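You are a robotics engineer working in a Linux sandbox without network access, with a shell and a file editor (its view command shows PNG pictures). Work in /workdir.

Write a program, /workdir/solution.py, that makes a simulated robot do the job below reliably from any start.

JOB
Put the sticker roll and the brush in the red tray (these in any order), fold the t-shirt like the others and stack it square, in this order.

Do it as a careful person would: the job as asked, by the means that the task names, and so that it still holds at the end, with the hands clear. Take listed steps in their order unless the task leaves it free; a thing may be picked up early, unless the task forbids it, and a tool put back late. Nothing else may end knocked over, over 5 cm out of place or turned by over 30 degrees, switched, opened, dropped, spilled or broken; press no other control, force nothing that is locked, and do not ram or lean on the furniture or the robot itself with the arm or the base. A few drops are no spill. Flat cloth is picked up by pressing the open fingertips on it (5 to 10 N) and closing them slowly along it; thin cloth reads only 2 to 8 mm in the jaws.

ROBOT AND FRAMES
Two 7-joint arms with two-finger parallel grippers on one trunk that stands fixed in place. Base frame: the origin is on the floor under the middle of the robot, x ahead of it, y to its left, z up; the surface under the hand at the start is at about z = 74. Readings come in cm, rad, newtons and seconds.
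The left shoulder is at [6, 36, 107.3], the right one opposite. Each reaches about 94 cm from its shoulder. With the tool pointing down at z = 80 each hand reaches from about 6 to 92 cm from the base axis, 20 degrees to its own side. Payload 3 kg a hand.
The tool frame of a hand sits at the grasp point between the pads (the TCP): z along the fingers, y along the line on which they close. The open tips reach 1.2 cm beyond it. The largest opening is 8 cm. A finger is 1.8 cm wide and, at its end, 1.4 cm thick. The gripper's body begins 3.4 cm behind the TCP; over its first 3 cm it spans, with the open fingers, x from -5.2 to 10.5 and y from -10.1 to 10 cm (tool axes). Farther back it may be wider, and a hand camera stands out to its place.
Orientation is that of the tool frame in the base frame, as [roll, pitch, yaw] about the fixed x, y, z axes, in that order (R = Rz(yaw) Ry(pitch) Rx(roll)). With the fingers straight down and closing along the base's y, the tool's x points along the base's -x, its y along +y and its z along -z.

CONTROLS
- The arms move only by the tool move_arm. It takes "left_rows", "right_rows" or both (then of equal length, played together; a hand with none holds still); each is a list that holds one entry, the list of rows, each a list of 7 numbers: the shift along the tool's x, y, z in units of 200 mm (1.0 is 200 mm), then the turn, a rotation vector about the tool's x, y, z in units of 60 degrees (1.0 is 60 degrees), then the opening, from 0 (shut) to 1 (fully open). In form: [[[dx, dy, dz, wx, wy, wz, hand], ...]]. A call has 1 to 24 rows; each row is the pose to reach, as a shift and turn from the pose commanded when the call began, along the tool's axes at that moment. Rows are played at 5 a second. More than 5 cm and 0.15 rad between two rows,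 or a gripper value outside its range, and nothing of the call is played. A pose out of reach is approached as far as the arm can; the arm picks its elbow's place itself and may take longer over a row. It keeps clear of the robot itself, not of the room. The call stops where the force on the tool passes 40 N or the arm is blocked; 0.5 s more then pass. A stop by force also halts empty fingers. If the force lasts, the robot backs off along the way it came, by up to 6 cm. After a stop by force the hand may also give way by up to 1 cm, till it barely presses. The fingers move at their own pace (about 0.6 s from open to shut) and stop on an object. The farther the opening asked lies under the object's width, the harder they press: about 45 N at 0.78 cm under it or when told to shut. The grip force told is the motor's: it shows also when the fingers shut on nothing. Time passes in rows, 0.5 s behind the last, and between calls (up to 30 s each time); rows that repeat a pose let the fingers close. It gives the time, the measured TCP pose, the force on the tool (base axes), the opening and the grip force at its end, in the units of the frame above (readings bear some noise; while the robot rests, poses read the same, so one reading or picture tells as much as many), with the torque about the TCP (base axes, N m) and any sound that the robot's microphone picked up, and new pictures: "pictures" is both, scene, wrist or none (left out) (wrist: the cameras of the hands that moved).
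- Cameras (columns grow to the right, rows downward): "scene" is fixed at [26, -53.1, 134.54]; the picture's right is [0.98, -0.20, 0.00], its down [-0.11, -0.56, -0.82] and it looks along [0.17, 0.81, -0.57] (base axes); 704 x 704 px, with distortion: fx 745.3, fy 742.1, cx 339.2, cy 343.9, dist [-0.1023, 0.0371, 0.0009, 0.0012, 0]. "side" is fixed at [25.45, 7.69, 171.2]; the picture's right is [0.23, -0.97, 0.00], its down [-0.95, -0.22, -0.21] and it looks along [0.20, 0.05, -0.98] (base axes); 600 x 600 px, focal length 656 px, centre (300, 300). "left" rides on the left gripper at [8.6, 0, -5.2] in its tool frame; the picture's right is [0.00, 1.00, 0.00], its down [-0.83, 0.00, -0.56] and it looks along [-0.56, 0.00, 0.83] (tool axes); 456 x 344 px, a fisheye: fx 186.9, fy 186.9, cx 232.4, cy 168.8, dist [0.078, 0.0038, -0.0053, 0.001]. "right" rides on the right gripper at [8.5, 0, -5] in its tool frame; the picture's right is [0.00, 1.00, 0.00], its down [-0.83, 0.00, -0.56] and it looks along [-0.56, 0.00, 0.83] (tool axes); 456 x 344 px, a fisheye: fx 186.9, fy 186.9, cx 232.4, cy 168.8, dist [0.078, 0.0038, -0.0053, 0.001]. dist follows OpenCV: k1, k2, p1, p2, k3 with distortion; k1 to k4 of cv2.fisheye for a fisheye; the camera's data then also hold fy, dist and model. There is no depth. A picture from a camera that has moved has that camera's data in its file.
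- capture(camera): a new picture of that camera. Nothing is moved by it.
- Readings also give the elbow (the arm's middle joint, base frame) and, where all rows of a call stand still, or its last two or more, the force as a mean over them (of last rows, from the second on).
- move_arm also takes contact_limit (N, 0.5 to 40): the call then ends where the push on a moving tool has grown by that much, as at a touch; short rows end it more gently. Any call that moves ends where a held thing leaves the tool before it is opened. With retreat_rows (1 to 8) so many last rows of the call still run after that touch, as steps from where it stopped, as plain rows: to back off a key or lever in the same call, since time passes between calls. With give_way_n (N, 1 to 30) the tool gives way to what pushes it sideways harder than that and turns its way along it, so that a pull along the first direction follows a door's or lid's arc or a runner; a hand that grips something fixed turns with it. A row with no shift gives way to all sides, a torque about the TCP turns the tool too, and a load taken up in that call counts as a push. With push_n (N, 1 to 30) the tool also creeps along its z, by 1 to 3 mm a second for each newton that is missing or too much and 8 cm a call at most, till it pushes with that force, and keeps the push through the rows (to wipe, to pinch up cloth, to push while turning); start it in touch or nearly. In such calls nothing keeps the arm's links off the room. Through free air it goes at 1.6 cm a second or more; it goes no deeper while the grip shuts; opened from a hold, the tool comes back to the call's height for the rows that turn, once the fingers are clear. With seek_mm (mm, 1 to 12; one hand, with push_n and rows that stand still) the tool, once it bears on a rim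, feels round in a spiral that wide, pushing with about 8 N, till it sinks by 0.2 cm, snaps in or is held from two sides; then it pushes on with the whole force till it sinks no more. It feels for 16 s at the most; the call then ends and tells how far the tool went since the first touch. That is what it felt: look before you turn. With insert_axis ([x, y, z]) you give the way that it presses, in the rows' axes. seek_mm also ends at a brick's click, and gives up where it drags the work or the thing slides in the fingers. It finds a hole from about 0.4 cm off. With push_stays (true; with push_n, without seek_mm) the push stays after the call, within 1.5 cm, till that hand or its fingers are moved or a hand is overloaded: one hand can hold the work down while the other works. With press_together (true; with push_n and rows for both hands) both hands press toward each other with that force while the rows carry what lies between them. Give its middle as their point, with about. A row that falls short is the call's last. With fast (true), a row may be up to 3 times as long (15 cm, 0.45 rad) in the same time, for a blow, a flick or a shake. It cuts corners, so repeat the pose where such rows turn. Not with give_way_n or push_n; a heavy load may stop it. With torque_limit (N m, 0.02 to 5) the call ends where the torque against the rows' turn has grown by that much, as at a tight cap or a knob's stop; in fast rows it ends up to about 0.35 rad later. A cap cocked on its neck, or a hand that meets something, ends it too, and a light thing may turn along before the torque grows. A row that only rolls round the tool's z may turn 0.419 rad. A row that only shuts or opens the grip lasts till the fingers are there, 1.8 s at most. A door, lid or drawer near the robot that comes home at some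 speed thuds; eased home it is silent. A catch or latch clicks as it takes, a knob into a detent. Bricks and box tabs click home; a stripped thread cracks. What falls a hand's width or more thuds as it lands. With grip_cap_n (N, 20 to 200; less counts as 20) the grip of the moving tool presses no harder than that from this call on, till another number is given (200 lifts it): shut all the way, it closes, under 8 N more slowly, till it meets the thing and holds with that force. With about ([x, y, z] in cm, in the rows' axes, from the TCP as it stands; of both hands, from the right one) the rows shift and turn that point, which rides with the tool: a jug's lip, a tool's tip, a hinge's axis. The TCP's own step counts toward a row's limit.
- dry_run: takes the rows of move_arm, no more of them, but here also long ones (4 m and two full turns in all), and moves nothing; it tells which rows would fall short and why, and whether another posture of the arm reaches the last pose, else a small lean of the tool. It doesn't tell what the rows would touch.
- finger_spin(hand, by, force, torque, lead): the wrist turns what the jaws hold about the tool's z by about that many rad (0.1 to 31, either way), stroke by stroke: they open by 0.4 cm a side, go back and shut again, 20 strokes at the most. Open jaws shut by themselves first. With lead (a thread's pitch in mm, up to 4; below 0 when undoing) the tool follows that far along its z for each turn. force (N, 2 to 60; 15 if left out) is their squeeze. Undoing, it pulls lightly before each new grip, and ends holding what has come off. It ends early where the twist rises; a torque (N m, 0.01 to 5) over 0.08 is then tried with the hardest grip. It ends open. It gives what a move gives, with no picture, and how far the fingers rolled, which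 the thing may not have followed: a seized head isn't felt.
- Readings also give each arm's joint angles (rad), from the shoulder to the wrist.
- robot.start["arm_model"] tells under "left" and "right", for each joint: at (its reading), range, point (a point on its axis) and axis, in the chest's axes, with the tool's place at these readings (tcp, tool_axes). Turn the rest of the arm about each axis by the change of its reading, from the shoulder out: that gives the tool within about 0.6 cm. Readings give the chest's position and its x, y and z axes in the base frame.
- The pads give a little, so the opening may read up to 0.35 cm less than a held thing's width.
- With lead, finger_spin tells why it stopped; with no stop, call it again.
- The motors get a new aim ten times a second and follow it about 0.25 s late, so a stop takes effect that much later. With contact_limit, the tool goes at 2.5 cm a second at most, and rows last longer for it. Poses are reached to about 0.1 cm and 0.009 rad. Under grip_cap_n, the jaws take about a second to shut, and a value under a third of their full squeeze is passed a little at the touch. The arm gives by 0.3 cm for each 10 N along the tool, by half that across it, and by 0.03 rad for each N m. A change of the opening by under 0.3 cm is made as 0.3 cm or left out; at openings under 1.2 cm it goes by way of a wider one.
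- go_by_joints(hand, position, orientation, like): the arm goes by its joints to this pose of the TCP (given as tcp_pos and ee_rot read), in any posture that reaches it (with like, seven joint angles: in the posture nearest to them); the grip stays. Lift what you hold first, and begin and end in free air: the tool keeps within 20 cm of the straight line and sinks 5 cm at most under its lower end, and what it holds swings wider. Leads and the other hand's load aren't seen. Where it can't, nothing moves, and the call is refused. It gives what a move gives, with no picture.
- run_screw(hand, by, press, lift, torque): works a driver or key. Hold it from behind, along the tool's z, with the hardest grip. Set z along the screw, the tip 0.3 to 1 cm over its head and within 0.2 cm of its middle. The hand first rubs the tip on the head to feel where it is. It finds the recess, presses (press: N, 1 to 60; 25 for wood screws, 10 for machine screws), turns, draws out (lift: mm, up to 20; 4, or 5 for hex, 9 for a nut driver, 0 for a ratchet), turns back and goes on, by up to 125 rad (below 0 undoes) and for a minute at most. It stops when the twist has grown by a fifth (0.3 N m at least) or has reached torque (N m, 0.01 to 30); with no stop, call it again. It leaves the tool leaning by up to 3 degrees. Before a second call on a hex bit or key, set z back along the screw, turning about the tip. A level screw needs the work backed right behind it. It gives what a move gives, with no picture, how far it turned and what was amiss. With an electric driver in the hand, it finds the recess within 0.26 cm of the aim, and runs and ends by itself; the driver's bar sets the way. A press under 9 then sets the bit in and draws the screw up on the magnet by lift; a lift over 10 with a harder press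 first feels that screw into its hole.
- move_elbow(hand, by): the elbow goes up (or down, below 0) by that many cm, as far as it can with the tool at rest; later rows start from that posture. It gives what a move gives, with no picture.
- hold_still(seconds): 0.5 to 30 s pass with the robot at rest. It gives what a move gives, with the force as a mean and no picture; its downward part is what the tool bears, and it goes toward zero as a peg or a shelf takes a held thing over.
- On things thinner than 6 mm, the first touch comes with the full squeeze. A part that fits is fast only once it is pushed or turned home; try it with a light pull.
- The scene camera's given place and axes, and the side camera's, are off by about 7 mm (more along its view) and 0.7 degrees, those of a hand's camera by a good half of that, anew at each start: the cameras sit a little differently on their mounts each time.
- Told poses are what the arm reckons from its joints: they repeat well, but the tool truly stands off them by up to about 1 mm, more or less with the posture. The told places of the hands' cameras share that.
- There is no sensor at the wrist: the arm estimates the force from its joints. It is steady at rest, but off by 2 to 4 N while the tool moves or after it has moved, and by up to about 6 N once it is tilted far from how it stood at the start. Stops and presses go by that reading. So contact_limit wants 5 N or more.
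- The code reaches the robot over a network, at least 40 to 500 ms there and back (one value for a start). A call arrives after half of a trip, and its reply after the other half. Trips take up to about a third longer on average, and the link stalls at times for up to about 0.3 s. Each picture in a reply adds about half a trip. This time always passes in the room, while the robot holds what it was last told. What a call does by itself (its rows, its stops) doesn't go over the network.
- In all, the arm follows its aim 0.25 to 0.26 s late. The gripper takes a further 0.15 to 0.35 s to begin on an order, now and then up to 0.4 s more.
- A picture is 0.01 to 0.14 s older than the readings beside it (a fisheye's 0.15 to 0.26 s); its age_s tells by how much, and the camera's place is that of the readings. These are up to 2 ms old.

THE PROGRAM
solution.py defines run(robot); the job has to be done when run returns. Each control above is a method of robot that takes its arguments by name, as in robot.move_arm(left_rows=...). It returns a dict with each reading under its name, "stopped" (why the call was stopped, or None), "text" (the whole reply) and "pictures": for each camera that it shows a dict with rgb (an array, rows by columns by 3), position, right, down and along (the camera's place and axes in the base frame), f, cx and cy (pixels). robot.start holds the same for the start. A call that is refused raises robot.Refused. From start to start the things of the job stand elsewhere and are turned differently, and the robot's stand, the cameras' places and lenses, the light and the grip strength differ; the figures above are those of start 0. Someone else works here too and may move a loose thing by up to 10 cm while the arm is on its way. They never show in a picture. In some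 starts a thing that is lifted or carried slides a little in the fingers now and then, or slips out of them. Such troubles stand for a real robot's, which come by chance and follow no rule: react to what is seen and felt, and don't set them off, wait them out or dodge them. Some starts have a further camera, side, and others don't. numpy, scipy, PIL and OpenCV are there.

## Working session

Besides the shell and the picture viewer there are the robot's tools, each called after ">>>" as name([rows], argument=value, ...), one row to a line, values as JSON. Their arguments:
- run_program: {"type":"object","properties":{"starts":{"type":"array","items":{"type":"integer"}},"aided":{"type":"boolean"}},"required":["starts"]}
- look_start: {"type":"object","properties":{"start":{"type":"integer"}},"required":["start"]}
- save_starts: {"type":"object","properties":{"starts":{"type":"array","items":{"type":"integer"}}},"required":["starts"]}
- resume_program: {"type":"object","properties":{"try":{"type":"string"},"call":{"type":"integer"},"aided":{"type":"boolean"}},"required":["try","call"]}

Start 0 reads:
time_s: 0.0
left_tcp_pos: [39.73, 36.31, 99.66]
left_ee_rot: [-3.141, 0.003, -3.142]
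left_contact_force: [0.0, 0.0, 0.0]
left_wrist_torque: [0.0, 0.0, 0.0]
left_gripper_width: 8.0
left_gripper_force: 0.0
left_joint angles: [-0.065, -0.567, 0.059, 2.827, 0.042, 0.878, -0.042]
left_elbow: [-4.0, 34.89, 138.4]
right_tcp_pos: [54.83, -12.23, 99.05]
right_ee_rot: [-3.142, 0.0, -3.142]
right_contact_force: [0.0, 0.0, 0.0]
right_wrist_torque: [0.0, 0.0, 0.0]
right_gripper_width: 8.0
right_gripper_force: 0.1
right_joint angles: [0.363, 0.082, 0.091, 2.189, -0.009, 0.873, 0.459]
right_elbow: [15.78, -31.5, 138.1]
chest position: [0.0, -0.0, 107.3]
chest axes: [[1.0, 0.0004, 0.0], [-0.0004, 1.0, 0.0], [0.0, 0.0, 1.0]]
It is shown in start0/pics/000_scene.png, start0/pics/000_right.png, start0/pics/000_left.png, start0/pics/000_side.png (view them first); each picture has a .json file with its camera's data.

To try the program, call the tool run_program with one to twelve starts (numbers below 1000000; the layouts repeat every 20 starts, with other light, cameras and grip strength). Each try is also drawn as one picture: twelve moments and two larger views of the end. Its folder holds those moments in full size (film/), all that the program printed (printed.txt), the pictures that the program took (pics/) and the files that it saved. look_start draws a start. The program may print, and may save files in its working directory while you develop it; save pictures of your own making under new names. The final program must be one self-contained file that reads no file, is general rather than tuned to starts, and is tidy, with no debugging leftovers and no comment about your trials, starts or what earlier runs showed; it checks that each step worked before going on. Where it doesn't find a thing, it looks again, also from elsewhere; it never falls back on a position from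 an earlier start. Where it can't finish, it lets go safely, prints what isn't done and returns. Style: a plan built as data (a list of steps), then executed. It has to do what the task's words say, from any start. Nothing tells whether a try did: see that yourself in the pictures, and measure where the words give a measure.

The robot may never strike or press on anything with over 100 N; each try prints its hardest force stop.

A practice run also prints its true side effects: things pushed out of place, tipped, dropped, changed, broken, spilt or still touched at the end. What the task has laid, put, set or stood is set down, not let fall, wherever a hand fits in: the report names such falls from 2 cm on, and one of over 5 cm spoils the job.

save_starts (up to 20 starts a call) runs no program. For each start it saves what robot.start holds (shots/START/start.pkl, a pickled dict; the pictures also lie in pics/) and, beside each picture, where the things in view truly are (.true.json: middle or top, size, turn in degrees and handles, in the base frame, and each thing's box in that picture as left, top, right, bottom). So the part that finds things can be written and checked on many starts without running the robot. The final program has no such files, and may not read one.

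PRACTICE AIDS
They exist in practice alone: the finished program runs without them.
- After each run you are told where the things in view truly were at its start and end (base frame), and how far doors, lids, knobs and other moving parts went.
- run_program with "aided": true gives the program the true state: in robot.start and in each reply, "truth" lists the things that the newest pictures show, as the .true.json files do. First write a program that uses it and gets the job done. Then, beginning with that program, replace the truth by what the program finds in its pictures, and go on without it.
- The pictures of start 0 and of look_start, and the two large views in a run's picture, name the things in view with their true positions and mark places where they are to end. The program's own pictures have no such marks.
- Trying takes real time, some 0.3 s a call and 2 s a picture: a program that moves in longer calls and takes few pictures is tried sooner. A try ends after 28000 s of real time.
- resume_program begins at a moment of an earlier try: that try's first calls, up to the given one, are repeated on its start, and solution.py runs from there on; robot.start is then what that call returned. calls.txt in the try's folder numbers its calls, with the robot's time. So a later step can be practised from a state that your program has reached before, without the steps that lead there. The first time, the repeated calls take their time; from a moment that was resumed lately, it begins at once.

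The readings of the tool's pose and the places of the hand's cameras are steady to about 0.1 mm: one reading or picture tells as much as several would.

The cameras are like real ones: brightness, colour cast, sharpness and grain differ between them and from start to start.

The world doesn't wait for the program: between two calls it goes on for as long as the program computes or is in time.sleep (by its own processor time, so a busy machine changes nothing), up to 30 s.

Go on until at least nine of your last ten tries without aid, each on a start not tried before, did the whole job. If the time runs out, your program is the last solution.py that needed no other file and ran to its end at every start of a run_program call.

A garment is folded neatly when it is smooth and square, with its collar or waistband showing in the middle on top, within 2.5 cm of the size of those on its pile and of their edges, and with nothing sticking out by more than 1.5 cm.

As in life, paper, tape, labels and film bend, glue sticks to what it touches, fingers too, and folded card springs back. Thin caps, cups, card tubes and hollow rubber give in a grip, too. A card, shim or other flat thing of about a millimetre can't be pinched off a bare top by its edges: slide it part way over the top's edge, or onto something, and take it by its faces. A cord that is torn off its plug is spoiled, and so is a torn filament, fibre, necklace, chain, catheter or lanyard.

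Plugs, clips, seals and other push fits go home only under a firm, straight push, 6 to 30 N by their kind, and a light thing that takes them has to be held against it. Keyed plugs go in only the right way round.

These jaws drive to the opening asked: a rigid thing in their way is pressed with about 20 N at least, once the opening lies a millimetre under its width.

```bash
cd /workdir; ls -laR . | head -60; cat start0/pics/*.json; nproc; free -g; python3 -V; pip list 2>/dev/null | head -50
```

```text
.:
total 16
drwxr-xr-x  4 agent agent 4096 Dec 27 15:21 .
drwxr-xr-x 22 root  root  4096 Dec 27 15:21 ..
drwxr-xr-x  2 agent agent 4096 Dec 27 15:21 pics
drwxr-xr-x  3 agent agent 4096 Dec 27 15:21 start0

./pics:
total 8
drwxr-xr-x 2 agent agent 4096 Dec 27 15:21 .
drwxr-xr-x 4 agent agent 4096 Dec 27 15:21 ..

./start0:
total 12
drwxr-xr-x 3 agent agent 4096 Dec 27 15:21 .
drwxr-xr-x 4 agent agent 4096 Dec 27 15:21 ..
drwxr-xr-x 2 agent agent 4096 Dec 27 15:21 pics

./start0/pics:
total 1532
drwxr-xr-x 2 agent agent   4096 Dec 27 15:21 .
drwxr-xr-x 3 agent agent   4096 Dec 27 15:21 ..
-rw-r--r-- 1 agent agent    267 Jan  1  1970 000_left.json
-rw-r--r-- 1 agent agent 184814 Jan  1  1970 000_left.png
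-rw-r--r-- 1 agent agent    269 Jan  1  1970 000_right.json
-rw-r--r-- 1 agent agent 185871 Jan  1  1970 000_right.png
-rw-r--r-- 1 agent agent    271 Jan  1  1970 000_scene.json
-rw-r--r-- 1 agent agent 709717 Jan  1  1970 000_scene.png
-rw-r--r-- 1 agent agent    194 Jan  1  1970 000_side.json
-rw-r--r-- 1 agent agent 454103 Jan  1  1970 000_side.png
{"position": [31.04, 36.18, 104.82], "right": [0.0001, 1.0, 0.0018], "down": [0.8255, -0.0011, 0.5644], "along": [0.5644, 0.0014, -0.8255], "f": 186.9, "cx": 232.4, "cy": 168.8, "fy": 186.9, "dist": [0.078, 0.0038, -0.0053, 0.001], "model": "fisheye", "age_s": 0.227}{"position": [46.39, -12.25, 103.98], "right": [-0.0008, 1.0, 0.0014], "down": [0.8277, -0.0001, 0.5611], "along": [0.5611, 0.0015, -0.8277], "f": 186.9, "cx": 232.4, "cy": 168.8, "fy": 186.9, "dist": [0.078, 0.0038, -0.0053, 0.001], "model": "fisheye", "age_s": 0.223}{"position": [26.0, -53.1, 134.54], "right": [0.9797, -0.2007, 0.0], "down": [-0.1143, -0.5578, -0.822], "along": [0.165, 0.8053, -0.5694], "f": 745.3, "cx": 339.2, "cy": 343.9, "fy": 742.1, "dist": [-0.1023, 0.0371, 0.0009, 0.0012, 0], "model": "radial", "age_s": 0.026}{"position": [25.45, 7.69, 171.2], "right": [0.2261, -0.9741, 0.0], "down": [-0.9534, -0.2213, -0.2052], "along": [0.1999, 0.0464, -0.9787], "f": 656.5, "cx": 300.0, "cy": 300.0, "age_s": 0.031}2
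               total        used        free      shared  buff/cache   available
Mem:               3           0           3           0           0           3
Swap:              0           0           0
Python 3.13.15
```

View /workdir/start0/pics/000_scene.png

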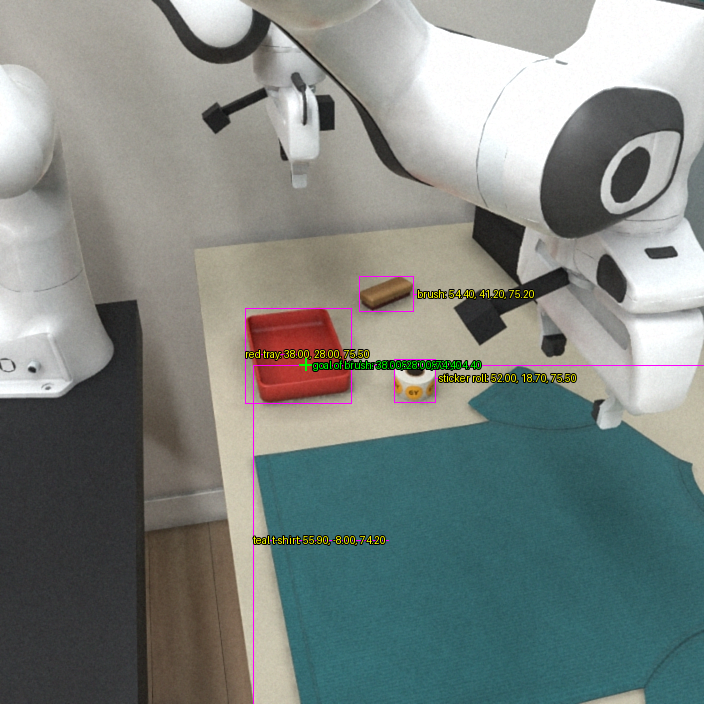

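View /workdir/start0/pics/000_side.png

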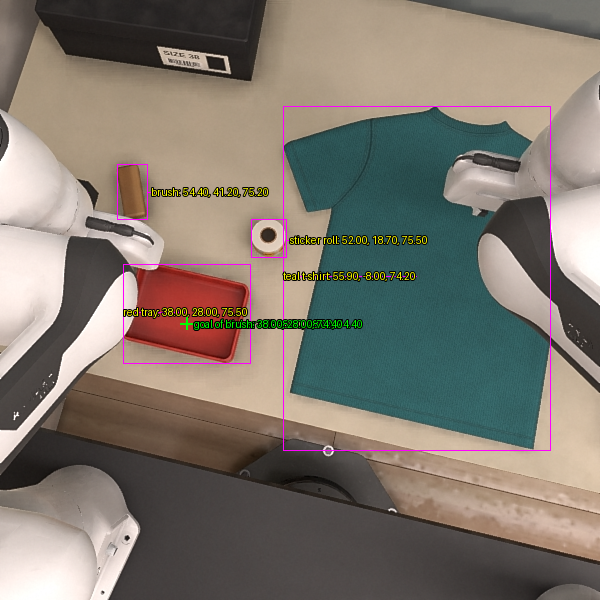

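View /workdir/start0/pics/000_left.png

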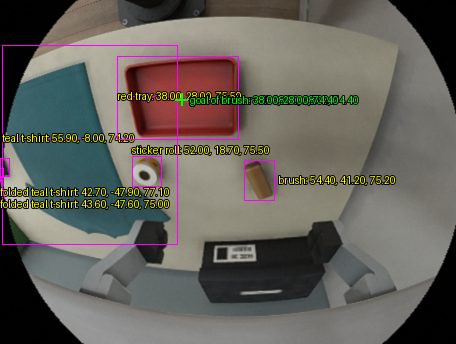

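View /workdir/start0/pics/000_right.png

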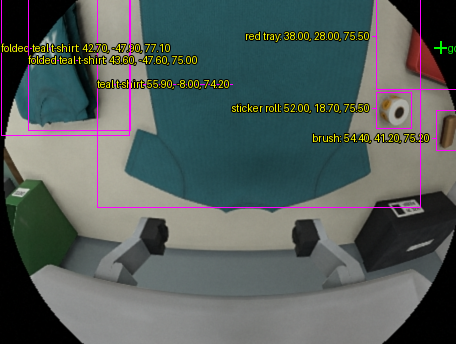

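>>> save_starts(starts=[0,1,2,3,4,5,6,7,8,9,10,11,12,13,14,15,16,17,18,19])

```text
shots/0: start.pkl, pics/000_scene.true.json, pics/000_right.true.json, pics/000_left.true.json, pics/000_side.true.json
shots/1: start.pkl, pics/000_scene.true.json, pics/000_right.true.json, pics/000_left.true.json, pics/000_side.true.json
shots/2: start.pkl, pics/000_scene.true.json, pics/000_right.true.json, pics/000_left.true.json, pics/000_side.true.json
shots/3: start.pkl, pics/000_scene.true.json, pics/000_right.true.json, pics/000_left.true.json, pics/000_side.true.json
shots/4: start.pkl, pics/000_scene.true.json, pics/000_right.true.json, pics/000_left.true.json, pics/000_side.true.json
shots/5: start.pkl, pics/000_scene.true.json, pics/000_right.true.json, pics/000_left.true.json, pics/000_side.true.json
shots/6: start.pkl, pics/000_scene.true.json, pics/000_right.true.json, pics/000_left.true.json, pics/000_side.true.json
shots/7: start.pkl, pics/000_scene.true.json, pics/000_right.true.json, pics/000_left.true.json, pics/000_side.true.json
shots/8: start.pkl, pics/000_scene.true.json, pics/000_right.true.json, pics/000_left.true.json, pics/000_side.true.json
shots/9: start.pkl, pics/000_scene.true.json, pics/000_right.true.json, pics/000_left.true.json, pics/000_side.true.json
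shots/10: start.pkl, pics/000_scene.true.json, pics/000_right.true.json, pics/000_left.true.json, pics/000_side.true.json
shots/11: start.pkl, pics/000_scene.true.json, pics/000_right.true.json, pics/000_left.true.json, pics/000_side.true.json
shots/12: start.pkl, pics/000_scene.true.json, pics/000_right.true.json, pics/000_left.true.json, pics/000_side.true.json
shots/13: start.pkl, pics/000_scene.true.json, pics/000_right.true.json, pics/000_left.true.json, pics/000_side.true.json
shots/14: start.pkl, pics/000_scene.true.json, pics/000_right.true.json, pics/000_left.true.json, pics/000_side.true.json
shots/15: start.pkl, pics/000_scene.true.json, pics/000_right.true.json, pics/000_left.true.json, pics/000_side.true.json
shots/16: start.pkl, pics/000_scene.true.json, pics/000_right.true.json, pics/000_left.true.json, pics/000_side.true.json
shots/17: start.pkl, pics/000_scene.true.json, pics/000_right.true.json, pics/000_left.true.json, pics/000_side.true.json
shots/18: start.pkl, pics/000_scene.true.json, pics/000_right.true.json, pics/000_left.true.json, pics/000_side.true.json
shots/19: start.pkl, pics/000_scene.true.json, pics/000_right.true.json, pics/000_left.true.json, pics/000_side.true.json
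```

```bash
cd /workdir; ls; python3 -c "
import numpy, scipy, cv2, PIL; print(numpy.__version__, scipy.__version__, cv2.__version__, PIL.__version__)"; python3 -c "import matplotlib; print(matplotlib.__version__)"; python3 -c "import mujoco"
```

```text
pics
shots
start0
2.3.5 1.16.1 4.12.0 12.3.0Traceback (most recent call last):
  File "<string>", line 1, in <module>
    import matplotlib; print(matplotlib.__version__)
    ^^^^^^^^^^^^^^^^^
ModuleNotFoundError: No module named 'matplotlib'
```

```bash
cd /workdir; ls shots/0 shots/0/pics; cat shots/0/pics/000_right.true.json; echo; python3 -c "
import pickle
d=pickle.load(open('shots/0/start.pkl','rb'))
for k,v in d.items():
    if k=='pictures':
        for c,p in v.items(): print(c,{a:(b.shape if hasattr(b,'shape') else b) for a,b in p.items()})
    else: print(k,':',v)
"
```

```text
shots/0:
pics
start.pkl

shots/0/pics:
000_left.json
000_left.png
000_left.true.json
000_right.json
000_right.png
000_right.true.json
000_scene.json
000_scene.png
000_scene.true.json
000_side.json
000_side.png
000_side.true.json
{"time_s": 0.0, "things": [{"name": "sticker roll", "centre": [52.0, 18.7, 75.5], "size": [5.2, 5.2, 3.0], "yaw": 73.0, "tilt": 0, "foot_top_z": [74.0, 77.0], "box": [376, 92, 411, 128]}, {"name": "red tray", "top": [38.0, 28.0, 74.4], "size": [15.6, 10.6], "yaw": 90.0}, {"name": "brush", "centre": [54.4, 41.2, 75.2], "size": [8.5, 3.4, 2.4], "yaw": -155.0, "tilt": 0, "foot_top_z": [74.0, 76.4], "box": [436, 110, 460, 150]}, {"name": "teal t-shirt", "centre": [55.9, -8.0, 74.2], "corners": [[29.9, 10.2, 74.3], [29.9, -26.2, 74.2], [68.6, -35.4, 74.3], [68.6, 19.5, 74.3]], "top_z": 74.8, "own_corners": [[29.9, -26.2, 74.2], [29.9, 10.2, 74.3], [68.6, 19.5, 74.3], [68.6, -35.4, 74.3]], "lies_open": 1.0, "neck":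 [78.3, -8.0, 74.2], "box": [97, -40, 420, 207]}, {"name": "red tray", "centre": [38.0, 28.0, 75.5], "size": [17.0, 12.0, 3.0], "yaw": -90.0, "tilt": 0, "foot_top_z": [74.0, 77.0], "box": [376, -19, 457, 89]}, {"name": "folded teal t-shirt", "centre": [42.7, -47.9, 77.1], "size": [21.5, 24.4, 2.1], "yaw": -90.0, "tilt": 0, "foot_top_z": [76.1, 78.1], "box": [1, -36, 129, 135]}, {"name": "folded teal t-shirt", "centre": [43.6, -47.6, 75.0], "size": [21.5, 24.4, 2.1], "yaw": -92.0, "tilt": 0, "foot_top_z": [73.8, 76.2], "box": [28, -23, 130, 130]}]}
stopped : None
text : time_s: 0.0
left_tcp_pos: [39.73, 36.31, 99.66]
left_ee_rot: [-3.141, 0.003, -3.142]
left_contact_force: [0.0, 0.0, 0.0]
left_wrist_torque: [0.0, 0.0, 0.0]
left_gripper_width: 8.0
left_gripper_force: 0.0
left_joint angles: [-0.065, -0.567, 0.059, 2.827, 0.042, 0.878, -0.042]
left_elbow: [-4.0, 34.89, 138.4]
right_tcp_pos: [54.83, -12.23, 99.05]
right_ee_rot: [-3.142, 0.0, -3.142]
right_contact_force: [0.0, 0.0, 0.0]
right_wrist_torque: [0.0, 0.0, 0.0]
right_gripper_width: 8.0
right_gripper_force: 0.1
right_joint angles: [0.363, 0.082, 0.091, 2.189, -0.009, 0.873, 0.459]
right_elbow: [15.78, -31.5, 138.1]
chest position: [0.0, -0.0, 107.3]
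chest axes: [[1.0, 0.0004, 0.0], [-0.0004, 1.0, 0.0], [0.0, 0.0, 1.0]]
time_s : 0.0
left_tcp_pos : [39.73, 36.31, 99.66]
left_ee_rot : [-3.141, 0.003, -3.142]
left_contact_force : [0.0, 0.0, 0.0]
left_wrist_torque : [0.0, 0.0, 0.0]
left_gripper_width : 8.0
left_gripper_force : 0.0
left_joint angles : [-0.065, -0.567, 0.059, 2.827, 0.042, 0.878, -0.042]
left_elbow : [-4.0, 34.89, 138.4]
right_tcp_pos : [54.83, -12.23, 99.05]
right_ee_rot : [-3.142, 0.0, -3.142]
right_contact_force : [0.0, 0.0, 0.0]
right_wrist_torque : [0.0, 0.0, 0.0]
right_gripper_width : 8.0
right_gripper_force : 0.1
right_joint angles : [0.363, 0.082, 0.091, 2.189, -0.009, 0.873, 0.459]
right_elbow : [15.78, -31.5, 138.1]
chest position : [0.0, -0.0, 107.3]
chest axes : [[1.0, 0.0004, 0.0], [-0.0004, 1.0, 0.0], [0.0, 0.0, 1.0]]
scene {'position': (3,), 'right': (3,), 'down': (3,), 'along': (3,), 'f': 745.3, 'cx': 339.2, 'cy': 343.9, 'fy': 742.1, 'dist': (5,), 'model': 'radial', 'age_s': 0.026, 'rgb': (704, 704, 3)}
right {'position': (3,), 'right': (3,), 'down': (3,), 'along': (3,), 'f': 186.9, 'cx': 232.4, 'cy': 168.8, 'fy': 186.9, 'dist': (4,), 'model': 'fisheye', 'age_s': 0.223, 'rgb': (344, 456, 3)}
left {'position': (3,), 'right': (3,), 'down': (3,), 'along': (3,), 'f': 186.9, 'cx': 232.4, 'cy': 168.8, 'fy': 186.9, 'dist': (4,), 'model': 'fisheye', 'age_s': 0.227, 'rgb': (344, 456, 3)}
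side {'position': (3,), 'right': (3,), 'down': (3,), 'along': (3,), 'f': 656.5, 'cx': 300.0, 'cy': 300.0, 'age_s': 0.031, 'rgb': (600, 600, 3)}
arm_model : {'left': {'at': [-0.06458, -0.56741, 0.05986, 2.82708, 0.04119, 0.87825, -0.04119], 'range': [[-2.86234, 2.86234], [-1.72788, 1.72788], [-2.86234, 2.86234], [0.10472, 3.03687], [-2.86234, 2.86234], [-0.57596, 3.12414], [-3.64774, 2.07694]], 'point': [[6.0, 36.0, 0.0], [6.0, 36.0, 0.0], [-10.95, 34.9, 26.65], [-3.99, 34.86, 31.07], [30.88, 35.93, 13.01], [30.88, 35.93, 13.01], [39.7, 36.29, 2.34]], 'axis': [[0.0, 0.0, -1.0], [-0.0646, 0.9979, 0.0], [0.5363, 0.0347, -0.8433], [-0.0141, 0.9994, 0.0322], [-0.7711, -0.0314, 0.636], [-0.0403, 0.9992, 0.0004], [-0.0032, -0.0005, 1.0]], 'slides': [False, False, False, False, False, False, False], 'tcp': [39.74, 36.3, -7.66], 'tool_axes': [[-1.0, 0.0008, -0.0032], [0.0008, 1.0, 0.0005], [0.0032, 0.0005, -1.0]]}, 'right': {'at': [0.36268, 0.08186, 0.09058, 2.18794, -0.00908, 0.87232, 0.45902], 'range': [[-2.86234, 2.86234], [-1.72788, 1.72788], [-2.86234, 2.86234], [0.10472, 3.03687], [-2.86234, 2.86234], [-0.57596, 3.12414], [-3.64774, 2.07694]], 'point': [[6.0, -36.0, 0.0], [6.0, -36.0, 0.0], [8.42, -35.08, 31.49], [15.81, -31.48, 30.82], [46.96, -16.17, 12.44], [46.96, -16.17, 12.44], [54.84, -12.27, 1.73]], 'axis': [[0.0, 0.0, 1.0], [-0.3547, 0.935, 0.0], [0.0765, 0.029, 0.9966], [-0.4377, 0.8991, 0.0074], [0.6863, 0.3394, -0.6433], [-0.4429, 0.8966, 0.0004], [-0.0005, 0.0003, -1.0]], 'slides': [False, False, False, False, False, False, False], 'tcp': [54.83, -12.26, -8.27], 'tool_axes': [[-1.0, 0.0002, 0.0005], [0.0002, 1.0, 0.0003], [-0.0005, 0.0003, -1.0]]}}
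```

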